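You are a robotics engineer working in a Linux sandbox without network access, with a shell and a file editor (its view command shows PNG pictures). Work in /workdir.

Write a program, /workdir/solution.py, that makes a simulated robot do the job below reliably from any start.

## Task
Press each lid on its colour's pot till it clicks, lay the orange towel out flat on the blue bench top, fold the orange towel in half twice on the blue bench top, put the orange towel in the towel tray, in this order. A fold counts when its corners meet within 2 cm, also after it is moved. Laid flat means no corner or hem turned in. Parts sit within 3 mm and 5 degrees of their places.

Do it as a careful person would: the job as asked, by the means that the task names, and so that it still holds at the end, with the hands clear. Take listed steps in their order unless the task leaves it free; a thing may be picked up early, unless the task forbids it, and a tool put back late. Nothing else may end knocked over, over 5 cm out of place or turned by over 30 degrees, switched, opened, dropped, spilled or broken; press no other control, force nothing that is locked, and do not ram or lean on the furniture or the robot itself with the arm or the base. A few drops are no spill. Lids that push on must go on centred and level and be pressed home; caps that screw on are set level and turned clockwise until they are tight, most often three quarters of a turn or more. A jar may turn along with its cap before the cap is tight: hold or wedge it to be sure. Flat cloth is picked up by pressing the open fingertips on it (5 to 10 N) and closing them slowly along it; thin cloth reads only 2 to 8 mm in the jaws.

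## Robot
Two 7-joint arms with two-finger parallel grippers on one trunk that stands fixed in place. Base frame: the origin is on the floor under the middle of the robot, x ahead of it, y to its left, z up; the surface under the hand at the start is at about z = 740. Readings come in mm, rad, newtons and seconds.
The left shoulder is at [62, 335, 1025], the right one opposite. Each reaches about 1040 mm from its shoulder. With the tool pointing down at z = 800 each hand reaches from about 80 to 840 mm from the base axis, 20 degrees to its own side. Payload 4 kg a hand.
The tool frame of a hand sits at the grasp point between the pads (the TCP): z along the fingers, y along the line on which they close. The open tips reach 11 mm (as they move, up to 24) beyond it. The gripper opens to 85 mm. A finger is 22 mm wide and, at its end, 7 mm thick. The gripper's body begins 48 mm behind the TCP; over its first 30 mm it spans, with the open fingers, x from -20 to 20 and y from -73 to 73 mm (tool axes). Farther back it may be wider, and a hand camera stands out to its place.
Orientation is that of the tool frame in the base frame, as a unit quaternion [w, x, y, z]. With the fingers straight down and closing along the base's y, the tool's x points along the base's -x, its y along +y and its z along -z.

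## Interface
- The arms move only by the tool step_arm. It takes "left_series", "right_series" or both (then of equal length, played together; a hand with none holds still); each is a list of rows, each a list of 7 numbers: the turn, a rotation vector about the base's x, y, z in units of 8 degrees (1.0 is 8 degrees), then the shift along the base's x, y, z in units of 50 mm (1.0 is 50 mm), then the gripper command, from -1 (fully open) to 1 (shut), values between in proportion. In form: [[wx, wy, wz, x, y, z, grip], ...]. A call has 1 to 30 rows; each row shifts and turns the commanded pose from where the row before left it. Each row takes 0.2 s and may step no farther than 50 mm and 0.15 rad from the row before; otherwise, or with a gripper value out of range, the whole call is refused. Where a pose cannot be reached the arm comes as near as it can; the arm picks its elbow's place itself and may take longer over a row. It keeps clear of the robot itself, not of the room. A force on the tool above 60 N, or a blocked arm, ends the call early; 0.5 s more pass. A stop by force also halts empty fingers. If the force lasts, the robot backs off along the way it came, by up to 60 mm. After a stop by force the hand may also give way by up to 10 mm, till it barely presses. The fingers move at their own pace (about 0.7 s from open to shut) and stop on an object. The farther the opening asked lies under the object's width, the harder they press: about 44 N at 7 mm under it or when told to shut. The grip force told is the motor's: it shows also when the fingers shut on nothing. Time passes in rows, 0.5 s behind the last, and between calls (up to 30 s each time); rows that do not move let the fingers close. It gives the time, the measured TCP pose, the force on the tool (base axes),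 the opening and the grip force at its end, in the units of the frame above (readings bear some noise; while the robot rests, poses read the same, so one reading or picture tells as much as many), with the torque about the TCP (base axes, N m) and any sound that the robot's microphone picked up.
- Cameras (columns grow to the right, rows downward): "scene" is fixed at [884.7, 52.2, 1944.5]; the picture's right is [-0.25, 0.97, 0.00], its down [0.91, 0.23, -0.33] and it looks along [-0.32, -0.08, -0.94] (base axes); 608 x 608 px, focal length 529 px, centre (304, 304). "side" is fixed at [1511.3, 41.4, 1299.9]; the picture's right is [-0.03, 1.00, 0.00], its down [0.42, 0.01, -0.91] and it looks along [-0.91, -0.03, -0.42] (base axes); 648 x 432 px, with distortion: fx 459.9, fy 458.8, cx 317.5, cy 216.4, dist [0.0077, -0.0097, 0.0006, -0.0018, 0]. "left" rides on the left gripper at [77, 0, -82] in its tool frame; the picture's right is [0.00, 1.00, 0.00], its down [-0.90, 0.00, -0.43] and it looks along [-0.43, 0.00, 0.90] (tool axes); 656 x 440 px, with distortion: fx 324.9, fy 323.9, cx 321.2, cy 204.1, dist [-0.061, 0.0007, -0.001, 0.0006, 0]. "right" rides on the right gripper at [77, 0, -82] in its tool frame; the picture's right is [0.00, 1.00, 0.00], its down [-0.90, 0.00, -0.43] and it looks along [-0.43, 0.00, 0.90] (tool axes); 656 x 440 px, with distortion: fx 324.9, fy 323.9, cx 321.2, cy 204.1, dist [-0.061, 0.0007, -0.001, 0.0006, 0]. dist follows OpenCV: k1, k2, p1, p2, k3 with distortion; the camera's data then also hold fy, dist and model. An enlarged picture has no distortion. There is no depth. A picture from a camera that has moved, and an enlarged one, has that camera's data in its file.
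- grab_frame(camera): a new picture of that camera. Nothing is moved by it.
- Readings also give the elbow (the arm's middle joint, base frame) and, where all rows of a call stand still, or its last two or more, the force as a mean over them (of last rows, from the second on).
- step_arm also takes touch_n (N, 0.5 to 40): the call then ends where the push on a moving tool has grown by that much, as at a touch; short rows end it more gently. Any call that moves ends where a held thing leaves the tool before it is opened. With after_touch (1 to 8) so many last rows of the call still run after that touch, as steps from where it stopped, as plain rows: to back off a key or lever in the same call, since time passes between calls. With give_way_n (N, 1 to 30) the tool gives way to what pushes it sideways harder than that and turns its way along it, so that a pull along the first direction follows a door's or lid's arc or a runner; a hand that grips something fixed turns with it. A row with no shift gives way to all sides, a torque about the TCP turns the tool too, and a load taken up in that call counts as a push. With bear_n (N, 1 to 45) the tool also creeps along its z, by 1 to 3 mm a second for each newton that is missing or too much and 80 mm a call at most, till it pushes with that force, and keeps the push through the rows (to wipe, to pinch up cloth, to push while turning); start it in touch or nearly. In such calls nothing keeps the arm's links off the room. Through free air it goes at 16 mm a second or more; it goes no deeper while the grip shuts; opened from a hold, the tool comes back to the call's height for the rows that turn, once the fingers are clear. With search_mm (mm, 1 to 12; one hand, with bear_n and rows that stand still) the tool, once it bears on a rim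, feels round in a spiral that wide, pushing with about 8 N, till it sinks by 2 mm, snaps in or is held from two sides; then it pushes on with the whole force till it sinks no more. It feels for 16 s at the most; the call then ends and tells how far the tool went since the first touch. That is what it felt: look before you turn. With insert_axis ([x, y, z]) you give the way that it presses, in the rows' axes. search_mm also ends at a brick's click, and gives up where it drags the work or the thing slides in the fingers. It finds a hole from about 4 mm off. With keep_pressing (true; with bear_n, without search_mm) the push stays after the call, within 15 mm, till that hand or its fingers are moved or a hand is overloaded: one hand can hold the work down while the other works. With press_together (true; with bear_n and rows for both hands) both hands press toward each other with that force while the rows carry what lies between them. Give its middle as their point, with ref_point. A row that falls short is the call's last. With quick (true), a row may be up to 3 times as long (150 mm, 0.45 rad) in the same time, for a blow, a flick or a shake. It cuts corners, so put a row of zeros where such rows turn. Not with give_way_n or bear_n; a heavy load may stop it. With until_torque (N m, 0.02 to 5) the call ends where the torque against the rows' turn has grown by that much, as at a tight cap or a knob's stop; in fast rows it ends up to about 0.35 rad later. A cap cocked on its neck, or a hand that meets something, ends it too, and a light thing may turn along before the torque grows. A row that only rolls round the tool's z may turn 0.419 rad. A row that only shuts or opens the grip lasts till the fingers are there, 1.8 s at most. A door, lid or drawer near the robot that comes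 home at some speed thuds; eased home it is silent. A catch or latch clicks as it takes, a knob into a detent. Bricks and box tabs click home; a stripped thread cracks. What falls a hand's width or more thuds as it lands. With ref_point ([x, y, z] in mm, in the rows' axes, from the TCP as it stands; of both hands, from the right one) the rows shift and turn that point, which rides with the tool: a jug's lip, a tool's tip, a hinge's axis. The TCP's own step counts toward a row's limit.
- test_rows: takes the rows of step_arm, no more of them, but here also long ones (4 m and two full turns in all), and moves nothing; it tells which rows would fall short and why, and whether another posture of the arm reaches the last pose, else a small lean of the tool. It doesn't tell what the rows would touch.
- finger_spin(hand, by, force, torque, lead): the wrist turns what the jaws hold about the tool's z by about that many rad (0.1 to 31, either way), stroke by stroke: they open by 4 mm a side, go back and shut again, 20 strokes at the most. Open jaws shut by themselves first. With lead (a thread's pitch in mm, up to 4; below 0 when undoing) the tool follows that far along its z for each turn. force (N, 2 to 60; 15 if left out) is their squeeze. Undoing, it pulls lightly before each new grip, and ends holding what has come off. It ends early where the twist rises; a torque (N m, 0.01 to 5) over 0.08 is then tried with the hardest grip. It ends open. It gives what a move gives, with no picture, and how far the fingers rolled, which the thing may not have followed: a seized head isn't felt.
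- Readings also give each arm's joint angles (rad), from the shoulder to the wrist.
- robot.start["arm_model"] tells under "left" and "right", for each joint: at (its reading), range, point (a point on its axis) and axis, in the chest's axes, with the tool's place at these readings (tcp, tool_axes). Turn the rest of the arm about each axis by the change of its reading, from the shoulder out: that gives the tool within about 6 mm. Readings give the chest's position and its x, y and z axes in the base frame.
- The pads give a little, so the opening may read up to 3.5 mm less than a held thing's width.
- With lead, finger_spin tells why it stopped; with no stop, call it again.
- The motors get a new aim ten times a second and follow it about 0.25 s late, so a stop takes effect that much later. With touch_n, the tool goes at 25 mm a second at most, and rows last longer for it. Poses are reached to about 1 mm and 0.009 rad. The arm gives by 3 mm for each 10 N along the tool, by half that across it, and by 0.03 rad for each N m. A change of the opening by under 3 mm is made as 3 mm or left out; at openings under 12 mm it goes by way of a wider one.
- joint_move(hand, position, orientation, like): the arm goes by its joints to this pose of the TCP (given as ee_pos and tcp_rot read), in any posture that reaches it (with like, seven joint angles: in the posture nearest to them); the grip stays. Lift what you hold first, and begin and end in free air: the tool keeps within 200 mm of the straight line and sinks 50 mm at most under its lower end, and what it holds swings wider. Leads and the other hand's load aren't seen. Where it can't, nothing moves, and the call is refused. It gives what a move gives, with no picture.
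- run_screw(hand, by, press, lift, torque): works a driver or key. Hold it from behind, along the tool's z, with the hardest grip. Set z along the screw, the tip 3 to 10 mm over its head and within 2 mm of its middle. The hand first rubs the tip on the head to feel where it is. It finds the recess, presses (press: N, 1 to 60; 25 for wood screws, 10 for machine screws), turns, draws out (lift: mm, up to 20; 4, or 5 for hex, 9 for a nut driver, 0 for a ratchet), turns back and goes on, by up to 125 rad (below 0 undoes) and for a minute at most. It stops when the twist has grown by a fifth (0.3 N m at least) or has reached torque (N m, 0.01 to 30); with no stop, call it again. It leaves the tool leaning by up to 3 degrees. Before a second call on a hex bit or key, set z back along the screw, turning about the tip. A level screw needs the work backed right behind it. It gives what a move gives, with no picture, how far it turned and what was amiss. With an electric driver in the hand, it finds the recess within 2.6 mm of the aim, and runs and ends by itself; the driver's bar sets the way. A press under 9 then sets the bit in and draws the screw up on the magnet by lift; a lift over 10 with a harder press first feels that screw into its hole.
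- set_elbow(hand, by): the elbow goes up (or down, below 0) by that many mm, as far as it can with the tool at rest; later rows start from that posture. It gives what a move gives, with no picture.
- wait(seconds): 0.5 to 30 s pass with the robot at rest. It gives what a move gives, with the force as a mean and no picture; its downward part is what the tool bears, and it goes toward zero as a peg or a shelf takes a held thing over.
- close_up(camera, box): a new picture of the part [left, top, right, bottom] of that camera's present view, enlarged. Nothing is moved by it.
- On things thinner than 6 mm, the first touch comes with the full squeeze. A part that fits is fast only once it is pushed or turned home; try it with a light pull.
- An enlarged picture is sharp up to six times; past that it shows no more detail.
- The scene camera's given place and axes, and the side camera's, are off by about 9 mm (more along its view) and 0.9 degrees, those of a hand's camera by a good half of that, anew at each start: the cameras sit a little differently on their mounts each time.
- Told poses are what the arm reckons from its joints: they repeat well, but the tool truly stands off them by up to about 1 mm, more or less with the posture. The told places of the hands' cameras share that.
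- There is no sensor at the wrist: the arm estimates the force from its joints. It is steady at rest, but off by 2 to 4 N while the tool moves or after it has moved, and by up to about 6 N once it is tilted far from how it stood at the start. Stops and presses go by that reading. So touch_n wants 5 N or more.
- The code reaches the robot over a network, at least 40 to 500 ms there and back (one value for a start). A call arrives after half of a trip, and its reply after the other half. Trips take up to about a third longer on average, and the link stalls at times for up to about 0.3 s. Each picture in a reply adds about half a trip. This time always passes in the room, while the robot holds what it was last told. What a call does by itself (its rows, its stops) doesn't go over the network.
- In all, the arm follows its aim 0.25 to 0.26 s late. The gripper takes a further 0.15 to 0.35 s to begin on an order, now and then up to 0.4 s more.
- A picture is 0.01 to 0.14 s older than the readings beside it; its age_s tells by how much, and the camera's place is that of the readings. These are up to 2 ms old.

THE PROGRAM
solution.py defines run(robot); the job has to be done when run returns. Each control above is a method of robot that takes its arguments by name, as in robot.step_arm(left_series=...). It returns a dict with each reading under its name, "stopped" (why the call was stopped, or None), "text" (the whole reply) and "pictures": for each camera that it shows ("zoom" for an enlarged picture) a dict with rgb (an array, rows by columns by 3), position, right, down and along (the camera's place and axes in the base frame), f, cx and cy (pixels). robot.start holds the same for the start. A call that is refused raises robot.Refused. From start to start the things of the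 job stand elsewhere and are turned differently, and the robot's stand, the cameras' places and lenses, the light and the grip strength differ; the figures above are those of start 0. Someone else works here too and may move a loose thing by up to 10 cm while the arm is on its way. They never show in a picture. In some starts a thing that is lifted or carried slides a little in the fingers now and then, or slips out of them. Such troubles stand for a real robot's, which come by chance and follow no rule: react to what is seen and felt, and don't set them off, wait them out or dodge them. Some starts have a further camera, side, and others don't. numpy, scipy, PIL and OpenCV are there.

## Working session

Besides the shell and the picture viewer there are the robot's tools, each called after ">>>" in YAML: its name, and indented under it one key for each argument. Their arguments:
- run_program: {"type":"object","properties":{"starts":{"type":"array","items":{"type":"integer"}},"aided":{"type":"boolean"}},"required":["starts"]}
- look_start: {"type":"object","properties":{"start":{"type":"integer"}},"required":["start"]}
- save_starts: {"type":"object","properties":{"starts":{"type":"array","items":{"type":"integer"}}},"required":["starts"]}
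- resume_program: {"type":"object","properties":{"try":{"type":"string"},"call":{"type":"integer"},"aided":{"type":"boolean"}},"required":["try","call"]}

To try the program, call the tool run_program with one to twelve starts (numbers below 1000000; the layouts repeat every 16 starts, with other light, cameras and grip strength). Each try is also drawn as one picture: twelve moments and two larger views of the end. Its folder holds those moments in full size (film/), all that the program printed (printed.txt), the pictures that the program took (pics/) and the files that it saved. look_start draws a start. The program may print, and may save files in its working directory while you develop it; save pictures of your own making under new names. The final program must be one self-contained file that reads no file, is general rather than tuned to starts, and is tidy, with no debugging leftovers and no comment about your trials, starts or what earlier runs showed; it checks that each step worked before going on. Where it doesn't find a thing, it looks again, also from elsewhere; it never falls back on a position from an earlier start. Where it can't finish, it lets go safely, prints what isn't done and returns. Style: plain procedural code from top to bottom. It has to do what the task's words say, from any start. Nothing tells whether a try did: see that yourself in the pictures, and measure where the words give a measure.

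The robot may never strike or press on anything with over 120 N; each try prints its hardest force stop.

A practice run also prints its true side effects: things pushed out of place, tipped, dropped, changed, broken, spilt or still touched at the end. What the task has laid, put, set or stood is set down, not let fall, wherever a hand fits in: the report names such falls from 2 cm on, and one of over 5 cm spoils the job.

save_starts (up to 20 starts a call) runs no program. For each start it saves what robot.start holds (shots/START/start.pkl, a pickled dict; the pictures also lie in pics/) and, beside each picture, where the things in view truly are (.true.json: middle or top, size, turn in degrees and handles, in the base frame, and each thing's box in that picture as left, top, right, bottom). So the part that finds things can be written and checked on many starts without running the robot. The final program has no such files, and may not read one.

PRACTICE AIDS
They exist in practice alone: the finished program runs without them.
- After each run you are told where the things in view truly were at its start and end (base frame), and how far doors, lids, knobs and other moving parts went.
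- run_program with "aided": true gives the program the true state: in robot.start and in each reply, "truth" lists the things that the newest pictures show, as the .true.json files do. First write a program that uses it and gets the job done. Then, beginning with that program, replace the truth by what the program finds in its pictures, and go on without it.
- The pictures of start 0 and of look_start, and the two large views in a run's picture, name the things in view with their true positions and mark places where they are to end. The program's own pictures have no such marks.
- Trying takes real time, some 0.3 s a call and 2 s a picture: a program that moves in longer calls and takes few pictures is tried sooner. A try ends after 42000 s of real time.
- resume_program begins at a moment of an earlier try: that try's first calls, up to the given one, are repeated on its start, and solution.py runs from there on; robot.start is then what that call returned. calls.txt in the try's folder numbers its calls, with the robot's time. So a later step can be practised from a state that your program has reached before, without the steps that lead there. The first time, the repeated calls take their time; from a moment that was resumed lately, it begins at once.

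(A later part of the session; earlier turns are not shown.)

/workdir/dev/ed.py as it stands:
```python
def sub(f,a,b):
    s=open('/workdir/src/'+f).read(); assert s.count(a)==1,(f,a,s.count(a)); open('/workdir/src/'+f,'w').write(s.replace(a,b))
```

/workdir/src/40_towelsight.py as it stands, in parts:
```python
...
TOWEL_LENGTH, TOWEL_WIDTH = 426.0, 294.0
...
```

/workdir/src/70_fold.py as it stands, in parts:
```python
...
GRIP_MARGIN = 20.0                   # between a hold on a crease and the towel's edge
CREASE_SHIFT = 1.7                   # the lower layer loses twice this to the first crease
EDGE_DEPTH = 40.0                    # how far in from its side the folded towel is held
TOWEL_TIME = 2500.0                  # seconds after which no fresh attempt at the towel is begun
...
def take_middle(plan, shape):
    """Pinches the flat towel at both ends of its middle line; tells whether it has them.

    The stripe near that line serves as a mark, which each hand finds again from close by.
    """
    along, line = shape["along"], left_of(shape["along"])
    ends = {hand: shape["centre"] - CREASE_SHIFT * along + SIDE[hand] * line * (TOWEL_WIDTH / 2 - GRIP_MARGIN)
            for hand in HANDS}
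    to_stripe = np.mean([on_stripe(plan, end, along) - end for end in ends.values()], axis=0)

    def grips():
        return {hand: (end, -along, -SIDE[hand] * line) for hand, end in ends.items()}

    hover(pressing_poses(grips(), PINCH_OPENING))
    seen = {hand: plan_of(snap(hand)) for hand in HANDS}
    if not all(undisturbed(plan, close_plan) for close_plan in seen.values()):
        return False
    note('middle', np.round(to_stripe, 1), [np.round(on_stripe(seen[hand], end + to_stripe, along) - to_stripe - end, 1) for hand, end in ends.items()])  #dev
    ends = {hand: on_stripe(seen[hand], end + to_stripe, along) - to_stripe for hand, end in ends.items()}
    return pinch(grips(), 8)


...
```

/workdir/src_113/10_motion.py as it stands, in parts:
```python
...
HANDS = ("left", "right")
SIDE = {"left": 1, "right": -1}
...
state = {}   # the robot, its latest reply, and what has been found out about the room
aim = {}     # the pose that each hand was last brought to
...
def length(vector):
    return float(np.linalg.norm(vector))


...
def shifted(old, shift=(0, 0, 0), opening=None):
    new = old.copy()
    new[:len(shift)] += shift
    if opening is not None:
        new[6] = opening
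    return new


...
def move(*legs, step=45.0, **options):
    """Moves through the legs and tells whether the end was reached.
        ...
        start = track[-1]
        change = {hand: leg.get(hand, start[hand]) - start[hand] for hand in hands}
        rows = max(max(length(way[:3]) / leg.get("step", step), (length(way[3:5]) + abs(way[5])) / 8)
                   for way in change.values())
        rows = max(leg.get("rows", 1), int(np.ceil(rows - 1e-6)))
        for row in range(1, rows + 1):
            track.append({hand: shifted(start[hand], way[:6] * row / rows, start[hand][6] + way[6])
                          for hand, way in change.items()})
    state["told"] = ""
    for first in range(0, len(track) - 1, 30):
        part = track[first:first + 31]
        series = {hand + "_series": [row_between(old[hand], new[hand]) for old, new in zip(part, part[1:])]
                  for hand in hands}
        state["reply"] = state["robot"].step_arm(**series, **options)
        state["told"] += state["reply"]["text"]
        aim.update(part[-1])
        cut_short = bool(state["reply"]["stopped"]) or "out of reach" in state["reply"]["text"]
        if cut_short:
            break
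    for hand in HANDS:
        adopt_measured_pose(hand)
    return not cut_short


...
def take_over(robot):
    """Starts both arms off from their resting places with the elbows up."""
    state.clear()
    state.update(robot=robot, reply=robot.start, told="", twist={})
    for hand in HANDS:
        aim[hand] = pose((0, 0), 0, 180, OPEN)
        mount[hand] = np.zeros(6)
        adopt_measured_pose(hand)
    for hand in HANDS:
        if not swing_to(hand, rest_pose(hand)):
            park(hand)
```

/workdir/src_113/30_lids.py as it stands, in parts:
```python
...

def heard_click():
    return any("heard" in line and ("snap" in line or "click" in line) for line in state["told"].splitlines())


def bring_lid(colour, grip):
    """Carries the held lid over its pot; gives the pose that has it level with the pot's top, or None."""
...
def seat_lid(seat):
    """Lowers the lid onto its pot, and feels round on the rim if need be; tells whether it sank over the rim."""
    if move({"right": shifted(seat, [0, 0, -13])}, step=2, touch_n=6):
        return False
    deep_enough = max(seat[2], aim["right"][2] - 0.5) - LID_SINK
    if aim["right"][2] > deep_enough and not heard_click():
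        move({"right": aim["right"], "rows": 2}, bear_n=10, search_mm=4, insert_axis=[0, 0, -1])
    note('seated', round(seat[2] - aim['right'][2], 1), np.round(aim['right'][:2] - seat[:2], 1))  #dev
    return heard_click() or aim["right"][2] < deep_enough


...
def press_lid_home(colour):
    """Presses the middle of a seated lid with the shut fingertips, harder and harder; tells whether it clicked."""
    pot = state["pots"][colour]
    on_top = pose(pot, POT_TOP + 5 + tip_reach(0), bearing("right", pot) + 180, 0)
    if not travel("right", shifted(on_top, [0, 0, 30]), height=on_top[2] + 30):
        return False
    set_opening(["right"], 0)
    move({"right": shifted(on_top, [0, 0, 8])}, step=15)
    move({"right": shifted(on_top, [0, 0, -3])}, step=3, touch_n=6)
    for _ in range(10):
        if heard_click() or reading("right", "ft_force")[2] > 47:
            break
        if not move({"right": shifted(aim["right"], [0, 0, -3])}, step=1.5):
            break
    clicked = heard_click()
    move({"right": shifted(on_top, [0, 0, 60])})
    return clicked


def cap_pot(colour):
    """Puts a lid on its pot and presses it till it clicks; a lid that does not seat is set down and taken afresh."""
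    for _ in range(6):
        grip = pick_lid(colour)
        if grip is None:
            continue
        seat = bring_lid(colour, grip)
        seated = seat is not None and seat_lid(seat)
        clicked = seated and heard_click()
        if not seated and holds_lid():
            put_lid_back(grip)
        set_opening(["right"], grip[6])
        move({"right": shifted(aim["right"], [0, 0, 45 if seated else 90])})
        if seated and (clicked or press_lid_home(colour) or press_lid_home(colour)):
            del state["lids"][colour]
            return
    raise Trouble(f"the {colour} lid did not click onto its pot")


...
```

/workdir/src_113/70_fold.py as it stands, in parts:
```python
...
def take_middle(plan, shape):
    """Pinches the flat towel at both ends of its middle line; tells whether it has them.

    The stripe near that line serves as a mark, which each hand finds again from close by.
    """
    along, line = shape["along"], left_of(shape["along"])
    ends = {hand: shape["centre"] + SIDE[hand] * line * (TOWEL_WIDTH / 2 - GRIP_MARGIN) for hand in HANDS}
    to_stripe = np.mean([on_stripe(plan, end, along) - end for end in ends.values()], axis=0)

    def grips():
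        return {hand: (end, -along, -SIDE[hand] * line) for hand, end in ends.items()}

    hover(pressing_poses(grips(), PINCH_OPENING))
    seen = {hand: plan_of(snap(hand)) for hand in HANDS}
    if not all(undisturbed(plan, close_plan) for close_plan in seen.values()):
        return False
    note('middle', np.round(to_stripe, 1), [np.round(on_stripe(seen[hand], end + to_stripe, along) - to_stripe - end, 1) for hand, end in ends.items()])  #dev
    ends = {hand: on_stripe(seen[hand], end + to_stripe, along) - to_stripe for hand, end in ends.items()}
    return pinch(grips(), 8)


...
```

```bash
cd /workdir; cat src/20_seeing.py src/35_bench.py src/40_towelsight.py; cat dev/expB.py
```

```text
# ---------------------------------------------------------------- seeing

def view_pose(hand, target, distance, turn, slant):
    """The pose whose camera looks at a point from that distance and slant, as far as the arm's reach lets it."""
    outward = bearing(hand, target)
    for extra in range(0, 60, 3):
        lean = (23 - slant) * heading(outward + turn) + extra * heading(outward)
        at = pose((0, 0), 0, outward + 180 + turn, OPEN, lean)
        at[:3] = target - tool_axes(at) @ (CAMERA_PLACE + distance * SIGHT_LINE)
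        if within_reach(hand, at):
            break
    return at


def view_from(camera, shift=(0, 0, 0), turn=(0, 0, 0)):
    """A new picture, with the camera's told place and axes put right by a shift and a turn."""
    picture = state["robot"].grab_frame(camera=camera)["pictures"][camera]
    told_axes = np.column_stack([picture["right"], picture["down"], picture["along"]])
    smooth = cv2.GaussianBlur(picture["rgb"], (0, 0), 0.8).astype(np.float32) / 255
    return {
        "rgb": smooth, "hsv": cv2.cvtColor(smooth, cv2.COLOR_RGB2HSV),
        "place": np.array(picture["position"]) + shift, "axes": Rotation.from_rotvec(turn).as_matrix() @ told_axes,
        "lens": np.array([[picture["f"], 0, picture["cx"]],
                          [0, picture.get("fy", picture["f"]), picture["cy"]], [0, 0, 1]], float),
        "distortion": np.array(picture.get("dist", np.zeros(5)), float)}


def snap(hand):
    move({hand: aim[hand]})
    tool = measured_axes(hand)
    return dict(view_from(hand, tool @ mount[hand][:3], tool @ mount[hand][3:]), tool=tool)


def look(hand, place, z, distance, turn=0.0, slant=0.0):
    travel(hand, view_pose(hand, np.array([place[0], place[1], z]), distance, turn, slant))
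    return snap(hand)


def on_level(view, pixels, z):
    """Where the rays through these pixels meet the level z."""
    flat = cv2.undistortPoints(np.reshape(pixels, (-1, 1, 2)).astype(float), view["lens"], view["distortion"])
    rays = np.column_stack([flat[:, 0], np.ones(len(flat))]) @ view["axes"].T
    return view["place"][:2] + rays[:, :2] * (z - view["place"][2]) / np.minimum(rays[:, 2:], -0.05)


def to_pixels(view, points):
    local = (np.reshape(points, (-1, 3)) - view["place"]) @ view["axes"]
    flat = local[:, :2] / np.maximum(local[:, 2:], 1.0)
    square = np.minimum((flat ** 2).sum(1, keepdims=True), 3.0)
    k1, k2, p1, p2, k3 = view["distortion"]
    bent = flat * (1 + square * (k1 + square * (k2 + square * k3)) + 2 * flat @ [[p2], [p1]]) + square * [p2, p1]
    return bent * np.diag(view["lens"])[:2] + view["lens"][:2, 2]


def sample(view, image, points):
    """The values of an image of this view at some points of the room."""
    columns, rows = np.round(to_pixels(view, points)).astype(int).T
    return image[rows.clip(0, image.shape[0] - 1), columns.clip(0, image.shape[1] - 1)]


def outlines(mask, least_area):
    found = cv2.findContours(mask.astype(np.uint8), cv2.RETR_EXTERNAL, cv2.CHAIN_APPROX_NONE)[0]
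    return [outline[:, 0] for outline in found if cv2.contourArea(outline) > least_area]


def tinted(hsv, hue, spread, least_saturation):
    return (np.abs(wrap(hsv[..., 0] - hue)) < spread) & (hsv[..., 1] > least_saturation) & (hsv[..., 2] > 0.1)


def fit_circle(points):
    """Centre, radius and scatter of the circle through some points."""
    middle = points.mean(0)
    offsets = points - middle
    terms = np.column_stack([2 * offsets, np.ones(len(points))])
    centre = middle + np.linalg.lstsq(terms, (offsets ** 2).sum(1), rcond=None)[0][:2]
    radii = np.linalg.norm(points - centre, axis=1)
    return centre, radii.mean(), radii.std()


# ---------------------------------------------------------------- the free strip of bench

TRAY_RIM, TRAY_HALF = BENCH + 35, np.array([150.0, 120.0])
RACK_HALF = np.array([152.0, 30.0])
PLAN_ORIGIN, PLAN_SHAPE = np.array([150, -650]), (900, 1400)


def disc_kernel(radius):
    return cv2.getStructuringElement(cv2.MORPH_ELLIPSE, (2 * radius + 1, 2 * radius + 1))


def look_down(hand, place, distance):
    """A view from straight above a place, its long side along x and the fingers out of the way."""
    park(OTHER[hand])
    target = place + [0, SIDE[hand] * distance / 10]
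    return look(hand, target, BENCH, distance, -SIDE[hand] * 90 - bearing(hand, target))


def redrawn(view, z):
    """The level z of a view as seen from above at 1 mm a cell, rows along x and columns along y."""
    rows, columns = (size // 5 for size in PLAN_SHAPE)
    cells = np.stack(np.mgrid[:rows, :columns], -1) * 5 + 2 + PLAN_ORIGIN
    pixels = to_pixels(view, np.dstack([cells, np.full((rows, columns), z)])).reshape(rows, columns, 2)
    return cv2.remap(view["rgb"], cv2.resize(pixels.astype(np.float32), PLAN_SHAPE[::-1]), None, cv2.INTER_LINEAR)


def largest_outline(mask, least_area):
    """The places round the largest patch of a redrawn view."""
    return max(outlines(mask, least_area), key=cv2.contourArea, default=np.zeros((0, 2)))[:, ::-1] + 1.0 * PLAN_ORIGIN


def box_round(points):
    """Centre, long axis (pointing ahead) and sizes of the smallest rectangle round some points."""
    centre, sizes, angle = cv2.minAreaRect(points.astype(np.float32))
    return np.array(centre), heading(wrap(angle + 90 * (sizes[0] < sizes[1]), 180)), np.sort(sizes)[::-1]


def tones(rgb):
    """How much bluer and how much lighter than the bench each cell is."""
    red, green, blue = np.moveaxis(np.log(rgb + 0.02), -1, 0)
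    lit = rgb.max(-1) > 0.2
    bench = lit & (np.abs(blue - red - np.percentile((blue - red)[lit], 75)) < 0.08)
    return blue - red - np.median((blue - red)[bench]), green - np.median(green[bench])


def find_tray(spots):
    """Looks down on these spots till it has the white tray squarely below the camera."""
    for distance in (520, 440):
        for spot in spots:
            for _ in range(3):
                blueness, lightness = tones(redrawn(look_down("left", spot, distance), TRAY_RIM))
                white = (np.abs(blueness + 0.39) < 0.31) & (lightness > np.maximum(-0.05, 0.2 + blueness))
                outline = largest_outline(cv2.morphologyEx(white.astype(np.uint8), cv2.MORPH_OPEN, disc_kernel(1)), 15000)
                if len(outline) == 0:
                    break
                centre, along, sizes = box_round(outline)
                note('tray', np.round(centre), round(angle_of(along)), np.round(sizes))  #dev
                if length(centre - spot) < 100 and np.abs(sizes - 2 * TRAY_HALF).max() < 14:
                    state["tray"] = (centre, along, TRAY_HALF)
                    return
                spot = centre
    raise Trouble("the tray was not found")


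def find_near_edge():
    """Where the blue of the bench begins, coming from the robot."""
    for back in (60, 140, 0):
        spot = np.array([state["rack"][0][0] - back, state["middle"]])
        blueness, lightness = tones(redrawn(look_down("left", spot, 480), BENCH))
        column = int(spot[1] - PLAN_ORIGIN[1])
        blue = ((np.abs(blueness) < 0.14) & (lightness > -0.5))[:, column - 150:column + 50].mean(1) > 0.6
        first = np.argmax(np.convolve(blue, np.ones(12), "valid") == 12)
        if 0 < first < state["rack"][0][0] - RACK_HALF[0] - PLAN_ORIGIN[0] + 10:
            return float(PLAN_ORIGIN[0] + first)
    raise Trouble("the bench's edge was not found")


def tray_spots():
    return [state["rack"][0] + offset for offset in ((70, 660), (70, 900), (300, 660), (70, 420), (300, 900))]


def find_free_strip():
    """Finds the strip between the pots' rack and the tray, and the bench's near edge."""
    pots = np.array(list(state["pots"].values()))
    state["rack"] = (pots.mean(0), np.linalg.svd(pots - pots.mean(0))[2][0], RACK_HALF)
    find_tray(tray_spots())
    bounds = [centre[1] + way * (half @ np.abs(along[::-1]))
              for (centre, along, half), way in ((state["rack"], 1), (state["tray"], -1))]
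    state["middle"], state["half width"] = np.mean(bounds), np.ptp(bounds) / 2
    state["near"] = find_near_edge()
    note('strip', state['near'], np.round(bounds))  #dev


def strip_place(depth, aside=0.0):
    """A place on the free strip, that far in from the near edge."""
    return np.array([state["near"] + depth, state["middle"] + aside])


def outside(box, place):
    """How far a place is outside the rack or the tray; below 0 inside."""
    centre, along, half_sizes = state[box]
    beyond = np.abs([(place - centre) @ along, (place - centre) @ left_of(along)]) - half_sizes
    return length(np.maximum(beyond, 0)) + min(beyond.max(), 0)


def room_at(place):
    """How far a place is from the rack, the tray's walls and the near edge."""
    return min(place[0] - state["near"] + 12, outside("rack", place), abs(outside("tray", place) + 3) - 3)


# ---------------------------------------------------------------- seeing the towel

TOWEL_LENGTH, TOWEL_WIDTH = 426.0, 294.0


def plan_of(view, z=BENCH + 2):
    """Where a view shows orange, where cloth (stripes included) and where bare ground, and the towel's outline."""
    rgb = redrawn(view, z)
    hsv = cv2.cvtColor(rgb, cv2.COLOR_RGB2HSV)
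    orange = tinted(hsv, 19, 10, 0.45)
    if orange.any():
        hue, saturation, brightness = np.median(hsv[orange], axis=0)
        orange = tinted(hsv, hue, 7, max(0.45, 0.68 * saturation)) & (hsv[..., 2] > 0.33 * brightness)
    orange = cv2.morphologyEx(orange.astype(np.uint8), cv2.MORPH_OPEN, disc_kernel(2))
    cloth = cv2.morphologyEx(orange, cv2.MORPH_CLOSE, disc_kernel(9))
    cloth = cv2.morphologyEx(cloth, cv2.MORPH_OPEN, disc_kernel(3))
    return {"orange": orange, "cloth": cloth, "bare": (cloth == 0) & (hsv[..., 2] > 0.25),
            "rgb": rgb,  #dev
            "outline": largest_outline(cloth, 2500)}


def share(plan, layer, places):
    """The part of some places at which a layer of the plan is set."""
    rows, columns = np.round(np.reshape(places, (-1, 2)) - PLAN_ORIGIN).astype(int).T
    return plan[layer][rows.clip(0, PLAN_SHAPE[0] - 1), columns.clip(0, PLAN_SHAPE[1] - 1)].mean()


def patch(origin, first, first_steps, second, second_steps):
    return [origin + a * first + b * second for a in first_steps for b in second_steps]


def evenly_spaced(outline):
    closed = np.vstack([outline, outline[:1]])
    closed[1:-1] = (closed[:-2] + closed[1:-1] + closed[2:]) / 3
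    run = np.append(0, np.cumsum(np.linalg.norm(np.diff(closed, axis=0), axis=1)))
    return np.column_stack([np.interp(np.arange(0, run[-1]), run, closed[:, axis]) for axis in (0, 1)])


def fit_line(points):
    """A point on the line, its direction from the first point to the last, and the scatter about it."""
    middle = points.mean(0)
    along, across = np.linalg.svd(points - middle, full_matrices=False)[2]
    return middle, along * np.sign(along @ (points[-1] - points[0])), np.std(points @ across)


def crossing(start, first, end, second):
    """Where the line from `start` along `first` meets that from `end` along `second`."""
    return start + first * np.linalg.solve(np.column_stack([first, -second]), end - start)[0]


def stripe_mismatch(plan, start, hem, side):
    """Near 0 where the cloth is plain along that hem and then shows one stripe running with it."""
    profile = np.array([share(plan, "orange", patch(start, hem, range(7, 45, 2), side, [way])) for way in range(60)])
    stripe = 24 + np.argmin(profile[24:48])
    return profile[stripe] + 1 - profile[5:stripe - 10].mean()


def corners_of(plan):
    """The points that stick out of the towel's outline, those most like a corner of its own first.

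    Each has its tip, the directions of its hem and side, and a flaw: under 1 for a corner that is square,
    has straight edges, lies clear on the bench and shows the first stripe along its hem.
    """
    if len(plan["outline"]) == 0:
        return []
    points = evenly_spaced(plan["outline"])
    before, after = np.roll(points, 28, 0), np.roll(points, -28, 0)
    bulge = np.linalg.norm(points - (before + after) / 2, axis=1)
    corners = []
    for index in np.argsort(-bulge):
        if bulge[index] < 9:
            break
        nearby = np.take(bulge, range(index - 20, index + 21), mode="wrap")
        if bulge[index] < nearby.max() or not share(plan, "cloth", (before[index] + after[index]) / 2):
            continue
        (start, first, wobble), (end, second, waver) = (
            fit_line(np.take(points, index + way * np.arange(7, 52), 0, mode="wrap")) for way in (1, -1))
        skew = abs(np.degrees(np.arccos(np.clip(first @ second, -1, 1))) - 90)
        tip = points[index]
        if skew < 40:
            tip = crossing(start, first, end, second)
        mismatch, hem, side = min(((stripe_mismatch(plan, tip, hem, side), hem, side)
                                   for hem, side in ((first, second), (second, first))), key=lambda fit: fit[0])
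        around = patch(tip, hem, range(0, 41, 8), side, [-8]) + patch(tip, side, range(0, 41, 8), hem, [-8])
        flaws = [skew / 20, max(wobble, waver) / 2.2, length(tip - points[index]) / 9, mismatch / 0.5,
                 (1 - share(plan, "bare", around)) / 0.4, 1.5 * (tip[0] < state["near"] + 6)]
        corners.append({"tip": tip if length(tip - points[index]) < 9 else points[index], "hem": hem, "side": side,
                        "inward": unit(hem + side), "flaw": max(flaws), "woven": max(flaws) < 1.3})
        corners[-1]['flaws'] = np.round(flaws, 2)  #dev
    return sorted(corners, key=lambda corner: corner["flaw"])


def hem_end(plan, corner):
    """Follows a hem from its corner along the outline; gives its other end, or None if too little of it is bare."""
    points = evenly_spaced(plan["outline"])
    start = np.argmin(np.linalg.norm(points - corner["tip"], axis=1))
    track = max((np.take(points, start + way * np.arange(350), 0, mode="wrap") for way in (1, -1)),
                key=lambda track: (track[40] - track[0]) @ corner["hem"])
    for end in range(60, 330):
        back = unit(track[end - 55] - track[end])
        if unit(track[end] - track[end + 12]) @ back < np.cos(np.radians(40)):
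            break
    sense = np.sign(left_of(corner["hem"]) @ corner["side"])
    stretches = [(track[way], unit(track[way + 50] - track[way])) for way in range(20, end - 80, 20)]
    striped = [stripe_mismatch(plan, place, hem, sense * left_of(hem)) < 0.5 for place, hem in stretches]
    tip, side = track[end + 4], -sense * left_of(back)
    if not 215 < length(tip - corner["tip"]) < TOWEL_WIDTH + 14 or np.mean(striped) < 0.8:
        return None
    return {"tip": tip, "hem": back, "side": side, "inward": unit(back + side), "flaw": 2.0, "woven": True}


def bare_hems(plan):
    """The hems that lie open to the hands, the best first, each as its clean corner and its other end."""
    corners = corners_of(plan)
    hems = []
    for corner in corners:
        end = hem_end(plan, corner) if corner["flaw"] < 1.2 else None
        if end:
            match = [other for other in corners if length(other["tip"] - end["tip"]) < 16 and other["flaw"] < 1]
            hems.append((corner, match[0] if match and match[0]["hem"] @ end["hem"] > 0.8 else end))
    return sorted(hems, key=lambda hem: 20 * (hem[0]["flaw"] + hem[1]["flaw"]) - length(hem[0]["tip"] - hem[1]["tip"]))


def shape_of(plan):
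    """The four-sided figure that the towel's edges make.

    It has a centre, a long axis, sizes and corners; `gaps` tells how far the cloth stays short of each corner,
    `ends` how much the lengths of facing edges differ, and `stray` how crooked the worst edge is.
    """
    points = evenly_spaced(plan["outline"])
    centre, along, sizes = box_round(points)
    edges = []
    for outward, half in zip((along, left_of(along), -along, -left_of(along)), np.tile(sizes / 2, 2)):
        ahead, aside = (points - centre) @ outward, (points - centre) @ left_of(outward)
        abreast = np.abs(aside) < 0.7 * (sizes.sum() / 2 - half)
        on_edge = abreast & (ahead > min(half / 2, ahead[abreast].max() - 10))
        edges.append(fit_line(points[on_edge][np.argsort(aside[on_edge])]))
    corners = np.array([crossing(*edge[:2], *following[:2]) for edge, following in zip(edges, edges[1:] + edges[:1])])
    lengths = np.linalg.norm(corners - np.roll(corners, -1, 0), axis=1).reshape(2, 2)
    shape = {"centre": corners.mean(0), "along": unit(corners[0] - corners[1] + corners[3] - corners[2]),
             "sizes": lengths.mean(0), "ends": np.ptp(lengths, axis=0), "corners": corners,
             "gaps": np.linalg.norm(points - corners[:, None], axis=2).min(1), "stray": max(edge[2] for edge in edges)}
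    note('shape', np.round(shape['centre']), round(angle_of(shape['along'])), *[np.round(shape[k], 1) for k in ('sizes', 'ends', 'gaps', 'stray')])  #dev
    return shape


def on_stripe(plan, place, across):
    """The place moved along `across` onto the middle of the stripe beside it."""
    ways = np.arange(-20, 21)
    pale = [1.001 - share(plan, "orange", patch(place, across, [way], left_of(across), range(-10, 11, 2)))
            for way in ways]
    return place + across * np.average(ways, weights=pale)


def edge_near(plan, place, inward, reach):
    """The place moved along `inward`, by `reach` at most, onto the edge of the cloth; as it is where none shows."""
    covered = [share(plan, "cloth", patch(place, inward, [way], left_of(inward), range(-8, 9, 2))) > 0.5
               for way in range(-reach, reach)]
    return place + inward * (np.argmax(covered) - reach if np.argmax(covered) else 0)


def undisturbed(plan, close_plan):
    """Whether a closer look shows the towel where the plan has it."""
    roomy = {"cloth": cv2.dilate(plan["cloth"], disc_kernel(12))}
    note('undisturbed', len(close_plan['outline']) and round(share(roomy, 'cloth', close_plan['outline']), 3))  #dev
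    return len(close_plan["outline"]) > 0 and share(roomy, "cloth", close_plan["outline"]) > 0.9


def hem_heights(shape):
    """How far the near hem stands up, every 5 mm from its right corner on: seen at a slant, it sticks out by as much."""
    along = shape["along"]
    corner = min(shape["corners"], key=lambda corner: corner @ (along + left_of(along)))
    park("left")
    plan = plan_of(look("right", corner, BENCH, 260, angle_of(along) - bearing("right", corner), 55))
    cells = (np.argwhere(plan["orange"]) + PLAN_ORIGIN - corner) @ np.column_stack([-along, left_of(along)])
    past, aside = cells[np.all(np.abs(cells - [12, 15]) < [37, 45], axis=1)].T
    aside = aside - np.min(aside[past < -5], initial=15)
    heights = np.array([np.max(past[np.abs(aside - way) <= 2.5], initial=-25) for way in range(-5, 40, 5)])
    note('hem heights', np.round(heights))  #dev
    report('slant')  #dev
    return heights


def corner_is_curled(shape):
    heights = hem_heights(shape)
    return heights[:3].max() > heights[4:8].min() + 6.5


def overview(distance=520.0, expected=None, z=BENCH + 2):
    """A plan of the whole towel, wherever it lies."""
    spots = [strip_place(*spot) for spot in ((230, 0), (230, 200), (230, -200), (430, 0), (230, 400), (230, -400))]
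    for spot in spots if expected is None else [expected] + spots:
        for _ in range(3):
            plan = plan_of(look_down("left" if spot[1] > -120 else "right", spot, distance), z)
            if len(plan["outline"]) == 0:
                break
            seen = (plan["outline"].min(0) + plan["outline"].max(0)) / 2
            if abs(seen[1] - spot[1]) < 35 and abs(seen[0] - spot[0]) < 120:
                break
            spot = seen
        if len(plan["outline"]):
            report('overview')  #dev
            return plan
    raise Trouble("the towel was not found")
TOWEL_TIME = 480
def report(tag):
    for t in state['reply'].get('truth', []):
        if t['name'] == 'orange towel':
            o = np.array(t['own_corners']); d = lambda i, j: round(length(o[i] - o[j]))
            note('REPORT', tag, 'hems', d(0, 1), d(3, 2), 'sides', d(0, 3), d(1, 2), 'diag', d(0, 2), d(1, 3), 'top', t['top_z'], 'open', t['lies_open'], np.round(o - [0, 0, 740]).astype(int).tolist())
    if tag in ('eased','hanging','station'): side_view()
_move=move
def move(*a,**k):
    if state['reply']['time']>state.get('deadline',1e9)+40:
        state['deadline']=1e9; raise Trouble('hard stop')
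    return _move(*a,**k)
```

```bash
cd /workdir; cp -r src src_114; cat dev/ed.py; ls dev; ls runs | tail -5; cat dev/collect.py; cat dev/feat2.py
```

```text
def sub(f,a,b):
    s=open('/workdir/src/'+f).read(); assert s.count(a)==1,(f,a,s.count(a)); open('/workdir/src/'+f,'w').write(s.replace(a,b))
70_twohandB.txt
__pycache__
brief.py
calib.pkl
calib.py
calib2.py
centrestat.py
collect.py
common.py
crop.py
curl2.py
curl3.py
curlstat.py
depthstat.py
dry.py
dry2.py
ed.py
exp1.py
exp10.py
exp11.py
exp12.py
exp13.py
exp14.py
exp15.py
exp16.py
exp17.py
exp18.py
exp19.py
exp2.py
exp20.py
exp21.py
exp22.py
exp23.py
exp24.py
exp25.py
exp26.py
exp27.py
exp28.py
exp29.py
exp3.py
exp30.py
exp31.py
exp32.py
exp33.py
exp34.py
exp35.py
exp36.py
exp37.py
exp38.py
exp39.py
exp4.py
exp40.py
exp41.py
exp42.py
exp43.py
exp44.py
exp45.py
exp5.py
exp6.py
exp7.py
exp8.py
exp9.py
expA.py
expB.py
feat.py
feat2.py
flatstat.py
fold1stat.py
fold2stat.py
folded.pkl
grips.py
jaws.py
latch.py
layouts.py
laystat.py
lg.py
lib.py
lidstat.py
mounts.pkl
ov.py
pinches.py
pk.py
plans.pkl
plans2.pkl
prof.py
pstat.py
reach.py
reach2.py
release.py
scenetest.py
shapetest.py
sheet.py
shots.py
show.py
sidecrop.py
stack.py
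stack2.py
story.py
stripes.pkl
stripestat.py
tracer.py
transferstat.py
traytest.py
tri.py
tri2.py
tstat.py
two.sh
viz.py
who.py
zoom.py
zs.py
114_start175
114_start176
114_start177
114_start178
114_start179
"""collects top views of the twice-folded towel"""
import sys; sys.path.insert(0,'/workdir/dev')
from viz import *
import re
out=pickle.load(open('/workdir/dev/folded.pkl','rb')) if len(sys.argv)>1 else []
for run in sorted(glob.glob('/workdir/runs/'+(sys.argv[1] if len(sys.argv)>1 else '*'))):
    if int(os.path.basename(run)[:3])<60 or not os.path.exists(run+'/trace.txt'): continue
    last=None
    for l in open(run+'/trace.txt'):
        if re.match(r'\d+ grab',l) and ('overview' in l or 'look_down' in l):
            f=f"{run}/shot_{int(l.split()[0]):03d}.pkl"
            if not os.path.exists(f): continue
            d=pickle.load(open(f,'rb'))
            t=[t for t in d['truth'] or [] if t['name']=='orange towel']
            if not t: continue
            t=t[0]; o=np.array(t['own_corners']); m=max(np.linalg.norm(a-b) for a in o for b in o)
            c=d['cam']; ax=np.array(c['along']); hit=np.array(c['position'])+ax*(742-c['position'][2])/ax[2]
            if m<75 and np.linalg.norm(hit[:2]-t['centre'][:2])<130 and c['position'][2]<1220:
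                if not any(np.abs(o-p[2]).max()<1.5 for p in out): out.append((f,m,o))
pickle.dump(out,open('/workdir/dev/folded.pkl','wb'))
print(len(out))
for f,m,o in out: print(f[14:],round(m),o[:,2].min())
import sys; sys.path.insert(0,'/workdir/dev')
from viz import *
from solution import *
D=[d for d in pickle.load(open('/workdir/dev/folded.pkl','rb'))]
cache='/workdir/dev/plans2.pkl'
PL=pickle.load(open(cache,'rb')) if os.path.exists(cache) else {}
for f,m,o in D:
    if f not in PL:
        v=shot(f); p=s.plan_of(v,742 if o[:,2].min()<744.5 else 746); PL[f]=p['outline']
pickle.dump(PL,open(cache,'wb'))
def feats(plan):
    sh=shape_of(plan); along=sh['along']
    pts=plan['outline']@np.column_stack([along,left_of(along)])
    hem=pts[pts[:,0]<pts[:,0].min()+50]
    # own frame from the hem's middle part
    lo,hi=hem[:,1].min(),hem[:,1].max()
    cor=hem[hem[:,1]<lo+60]
    r=[]
    for k in (.2,.3,.4):
        r.append(length(cor[np.argmin(cor@[1,k])]-cor[np.argmin(cor@[k,1])]))
    gap=(cor.sum(1).min()-cor.min(0).sum())
    return sh,hi-lo,r,gap
if __name__=='__main__':
  for f,m,o in sorted(D,key=lambda d:d[1]):
    if int(f[14:17])<int(sys.argv[1]): continue
    sh,W,r,gap=feats({'outline':PL[f]}); along=sh['along']; hem=left_of(along)
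    print(f[14:17],f[23:26],f[-7:-4],'T' if o[:,2].min()>744.5 else ' ','most %2.0f'%m,'y %2.0f x %2.0f z %2.0f'%(np.ptp(o[:,:2]@hem),np.ptp(o[:,:2]@along),np.ptp(o[:,2])),'| W %3.0f'%W,'step %3.0f %3.0f %3.0f gap %3.0f'%(*r,gap),np.round(sh['sizes']),np.round(sh['ends']),np.round(sh['gaps']),round(sh['stray'],1))
```

```bash
cd /workdir; python3 - <<'E'
import sys; sys.path.insert(0,'dev')
from ed import sub
sub('10_motion.py','''    state["told"] = ""
    for first''','''    for first''')
sub('10_motion.py','''        state["told"] += state["reply"]["text"]
''','''        state["clicked"] |= any("heard" in line and ("snap" in line or "click" in line)
                                for line in state["reply"]["text"].splitlines())
''')
sub('10_motion.py','told="", twist','clicked=False, twist')
sub('30_lids.py','''def heard_click():
    return any("heard" in line and ("snap" in line or "click" in line) for line in state["told"].splitlines())


''','')
sub('30_lids.py','''    if aim["right"][2] > deep_enough and not heard_click():''','''    if aim["right"][2] > deep_enough and not state["clicked"]:''')
sub('30_lids.py','''    return heard_click() or aim["right"][2] < deep_enough''','''    return state["clicked"] or (aim["right"][2] < deep_enough and length(aim["right"][:2] - seat[:2]) < 6)''')
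sub('30_lids.py','''        if heard_click() or reading''','''        if state["clicked"] or reading''')
sub('30_lids.py','''    clicked = heard_click()
    move({"right": shifted(on_top, [0, 0, 60])})
    return clicked''','''    move({"right": shifted(on_top, [0, 0, 60])})
    return state["clicked"]''')
sub('30_lids.py','''        seated = seat is not None and seat_lid(seat)
        clicked = seated and heard_click()
''','''        state["clicked"] = False
        seated = seat is not None and seat_lid(seat)
''')
sub('30_lids.py','''        if seated and (clicked or press''','''        if seated and (state["clicked"] or press''')
sub('70_fold.py','''CREASE_SHIFT = 1.7                   # the lower layer loses twice this to the first crease
''','')
sub('70_fold.py','''    ends = {hand: shape["centre"] - CREASE_SHIFT * along + SIDE[hand] * line * (TOWEL_WIDTH / 2 - GRIP_MARGIN)
            for hand in HANDS}''','''    ends = {hand: shape["centre"] + SIDE[hand] * line * (TOWEL_WIDTH / 2 - GRIP_MARGIN) for hand in HANDS}''')
E
grep -n "told\|heard_click" src/*.py dev/tracer.py; grep -h "seated" runs/11[234]*/trace.txt | sort | uniq -c | sort -k1 -n | awk '{print $0}' | cut -c1-80 | head -5; grep -h "seated" runs/*/trace.txt | python3 -c "
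import sys,re,numpy as np
r=[]
for l in sys.stdin:
    n=re.findall(r'-?\d+\.?\d*',l.split('seated')[1])
    if len(n)>=3: r.append([float(x) for x in n[:3]])
r=np.array(r); d=np.hypot(r[:,1],r[:,2]); print(len(r)); print(np.round(np.c_[r[:,0],d][d>2.5],1).tolist())"
cat > dev/expL.py <<'E'
def see_to_towel(): pass
E
python3 build.py dev/expL.py; python3 dev/collect.py '114*' | tail -40
```

```text
src/10_motion.py:25:mount = {}   # how each hand camera sits off its told place: a shift and a turn in tool axes
src/20_seeing.py:18:    """A new picture, with the camera's told place and axes put right by a shift and a turn."""
src/20_seeing.py:20:    told_axes = np.column_stack([picture["right"], picture["down"], picture["along"]])
src/20_seeing.py:24:        "place": np.array(picture["position"]) + shift, "axes": Rotation.from_rotvec(turn).as_matrix() @ told_axes,
      1 ## seated 1.3 [ 0.9 -1.8]
      1 ## seated 10.1 [ 0.1 -0.4]
      1 ## seated 10.1 [-0.4 -0.9]
      1 ## seated 10.7 [-0.6 -0.1]
      1 ## seated 2.4 [-1.2 -0.8]
338
[[7.7, 3.6], [7.9, 3.2], [7.3, 3.0], [8.1, 2.9], [9.2, 2.9], [6.7, 2.7], [7.5, 2.8], [7.5, 3.5], [5.7, 2.8], [7.5, 3.0], [7.5, 2.8], [7.5, 2.7], [6.9, 2.5], [7.4, 2.7], [7.8, 2.7], [7.4, 3.0], [8.0, 3.2], [8.2, 8.9]]
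1724 lines
112_start153/shot_339.pkl 35 741.0
112_start155/shot_362.pkl 30 741.0
113_start156/shot_351.pkl 19 741.0
113_start158/shot_322.pkl 19 741.0
113_start158/shot_360.pkl 24 745.0
113_start159/shot_366.pkl 8 741.0
113_start159/shot_390.pkl 14 745.0
113_start160/shot_353.pkl 20 741.0
113_start160/shot_378.pkl 18 745.0
113_start165/shot_323.pkl 32 741.0
113_start165/shot_347.pkl 29 745.0
113_start166/shot_365.pkl 14 741.0
113_start166/shot_391.pkl 12 745.0
113_start167/shot_332.pkl 9 741.0
113_start167/shot_356.pkl 15 745.0
114_start168/shot_291.pkl 22 741.0
114_start169/shot_281.pkl 10 741.0
114_start169/shot_432.pkl 9 741.0
114_start169/shot_457.pkl 17 745.0
114_start170/shot_313.pkl 24 741.0
114_start170/shot_533.pkl 28 741.0
114_start170/shot_558.pkl 28 745.0
114_start171/shot_327.pkl 23 741.0
114_start172/shot_321.pkl 16 741.0
114_start172/shot_347.pkl 21 745.0
114_start172/shot_516.pkl 30 741.0
114_start173/shot_499.pkl 19 741.0
114_start174/shot_289.pkl 14 741.0
114_start174/shot_314.pkl 10 745.0
114_start174/shot_524.pkl 15 741.0
114_start176/shot_279.pkl 21 741.0
114_start177/shot_278.pkl 43 741.0
114_start177/shot_462.pkl 26 741.0
114_start177/shot_492.pkl 26 745.0
114_start178/shot_336.pkl 18 741.0
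114_start178/shot_542.pkl 9 741.0
114_start178/shot_567.pkl 12 745.0
114_start179/shot_310.pkl 23 741.0
114_start179/shot_336.pkl 26 745.0
114_start179/shot_587.pkl 31 741.0
```

>>> run_program:
  starts: [175,168,171]
  aided: true

```text
start 175: the program ran to its end; ended at 284 s after 140 calls; force stops 0; side effects: none; picture: runs/115_start175/film.png
truly, at the start (base frame, mm): red pot lid middle [550.0, -444.0, 746.0], turned 176.0 degrees; yellow pot lid middle [780.0, -360.0, 746.0], turned -9.0 degrees; green pot lid middle [621.0, -565.0, 746.0], turned 50.0 degrees; purple pot lid middle [449.0, -507.0, 746.0], turned -26.0 degrees; orange towel middle [552.0, -63.0, 760.0], its own corners [[544.0, -91.0, 741.0], [605.0, -151.0, 746.0], [630.0, -51.0, 741.0], [457.0, 72.0, 741.0]], 28% lying open; blue bench top top [680.0, -50.0, 740.0], turned -90.0 degrees; tray top [598.0, 358.0, 744.0], turned -63.0 degrees; towel tray middle [598.0, 358.0, 757.0], turned -63.0 degrees
truly, at the end (base frame, mm): red pot lid middle [406.0, -350.0, 783.0], turned -173.0 degrees; yellow pot lid middle [482.0, -350.0, 783.0], turned -10.0 degrees; green pot lid middle [558.0, -350.0, 783.0], turned 70.0 degrees; purple pot lid middle [634.0, -350.0, 783.0], turned -3.0 degrees; orange towel middle [552.0, -63.0, 760.0], its own corners [[544.0, -91.0, 741.0], [605.0, -151.0, 746.0], [630.0, -51.0, 741.0], [457.0, 72.0, 741.0]], 28% lying open; blue bench top top [680.0, -50.0, 740.0], turned -90.0 degrees; tray top [598.0, 358.0, 744.0], turned -63.0 degrees; towel tray middle [598.0, 358.0, 757.0], turned -63.0 degrees
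The lids are on, and the towel lies folded in the tray.

start 168: the program ran to its end; ended at 231 s after 167 calls; force stops 0; side effects: none; picture: runs/115_start168/film.png
truly, at the start (base frame, mm): red pot lid middle [741.0, -435.0, 746.0], turned 127.0 degrees; yellow pot lid middle [644.0, -541.0, 746.0], turned 89.0 degrees; green pot lid middle [291.0, -541.0, 746.0], turned 87.0 degrees; purple pot lid middle [446.0, -523.0, 746.0], turned 172.0 degrees; orange towel middle [520.0, -45.0, 757.0], its own corners [[506.0, -64.0, 741.0], [517.0, -148.0, 755.0], [611.0, -63.0, 741.0], [531.0, 110.0, 741.0]], 26% lying open; blue bench top top [580.0, -100.0, 740.0], turned -90.0 degrees; tray top [529.0, 254.0, 744.0], turned -66.0 degrees; towel tray middle [529.0, 254.0, 757.0], turned -66.0 degrees
truly, at the end (base frame, mm): red pot lid middle [306.0, -400.0, 783.0], turned 116.0 degrees; yellow pot lid middle [382.0, -400.0, 783.0], turned 91.0 degrees; green pot lid middle [458.0, -400.0, 783.0], turned 120.0 degrees; purple pot lid middle [534.0, -400.0, 783.0], turned -169.0 degrees; orange towel middle [520.0, -45.0, 757.0], its own corners [[506.0, -64.0, 741.0], [517.0, -148.0, 755.0], [611.0, -63.0, 741.0], [531.0, 110.0, 741.0]], 26% lying open; blue bench top top [580.0, -100.0, 740.0], turned -90.0 degrees; tray top [529.0, 254.0, 744.0], turned -66.0 degrees; towel tray middle [529.0, 254.0, 757.0], turned -66.0 degrees
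The lids are on, and the towel lies folded in the tray.

start 171: the program ran to its end; ended at 222 s after 162 calls; force stops 0; side effects: none; picture: runs/115_start171/film.png
truly, at the start (base frame, mm): red pot lid middle [490.0, -620.0, 746.0], turned 123.0 degrees; yellow pot lid middle [467.0, -480.0, 746.0], turned -156.0 degrees; green pot lid middle [603.0, -478.0, 746.0], turned 152.0 degrees; purple pot lid middle [742.0, -420.0, 746.0], turned 123.0 degrees; orange towel middle [526.0, 40.0, 758.0], its own corners [[538.0, 14.0, 741.0], [595.0, -42.0, 751.0], [594.0, 102.0, 741.0], [411.0, 119.0, 741.0]], 24% lying open; blue bench top top [630.0, -50.0, 740.0], turned -90.0 degrees; tray top [454.0, 350.0, 744.0], turned -85.0 degrees; towel tray middle [454.0, 350.0, 757.0], turned -85.0 degrees
truly, at the end (base frame, mm): red pot lid middle [356.0, -350.0, 783.0], turned 154.0 degrees; yellow pot lid middle [432.0, -350.0, 783.0], turned -138.0 degrees; green pot lid middle [508.0, -350.0, 783.0], turned 165.0 degrees; purple pot lid middle [584.0, -350.0, 783.0], turned 129.0 degrees; orange towel middle [526.0, 40.0, 758.0], its own corners [[538.0, 14.0, 741.0], [595.0, -42.0, 751.0], [594.0, 102.0, 741.0], [411.0, 119.0, 741.0]], 24% lying open; blue bench top top [630.0, -50.0, 740.0], turned -90.0 degrees; tray top [454.0, 350.0, 744.0], turned -85.0 degrees; towel tray middle [454.0, 350.0, 757.0], turned -85.0 degrees
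The lids are on, and the towel lies folded in the tray.
```

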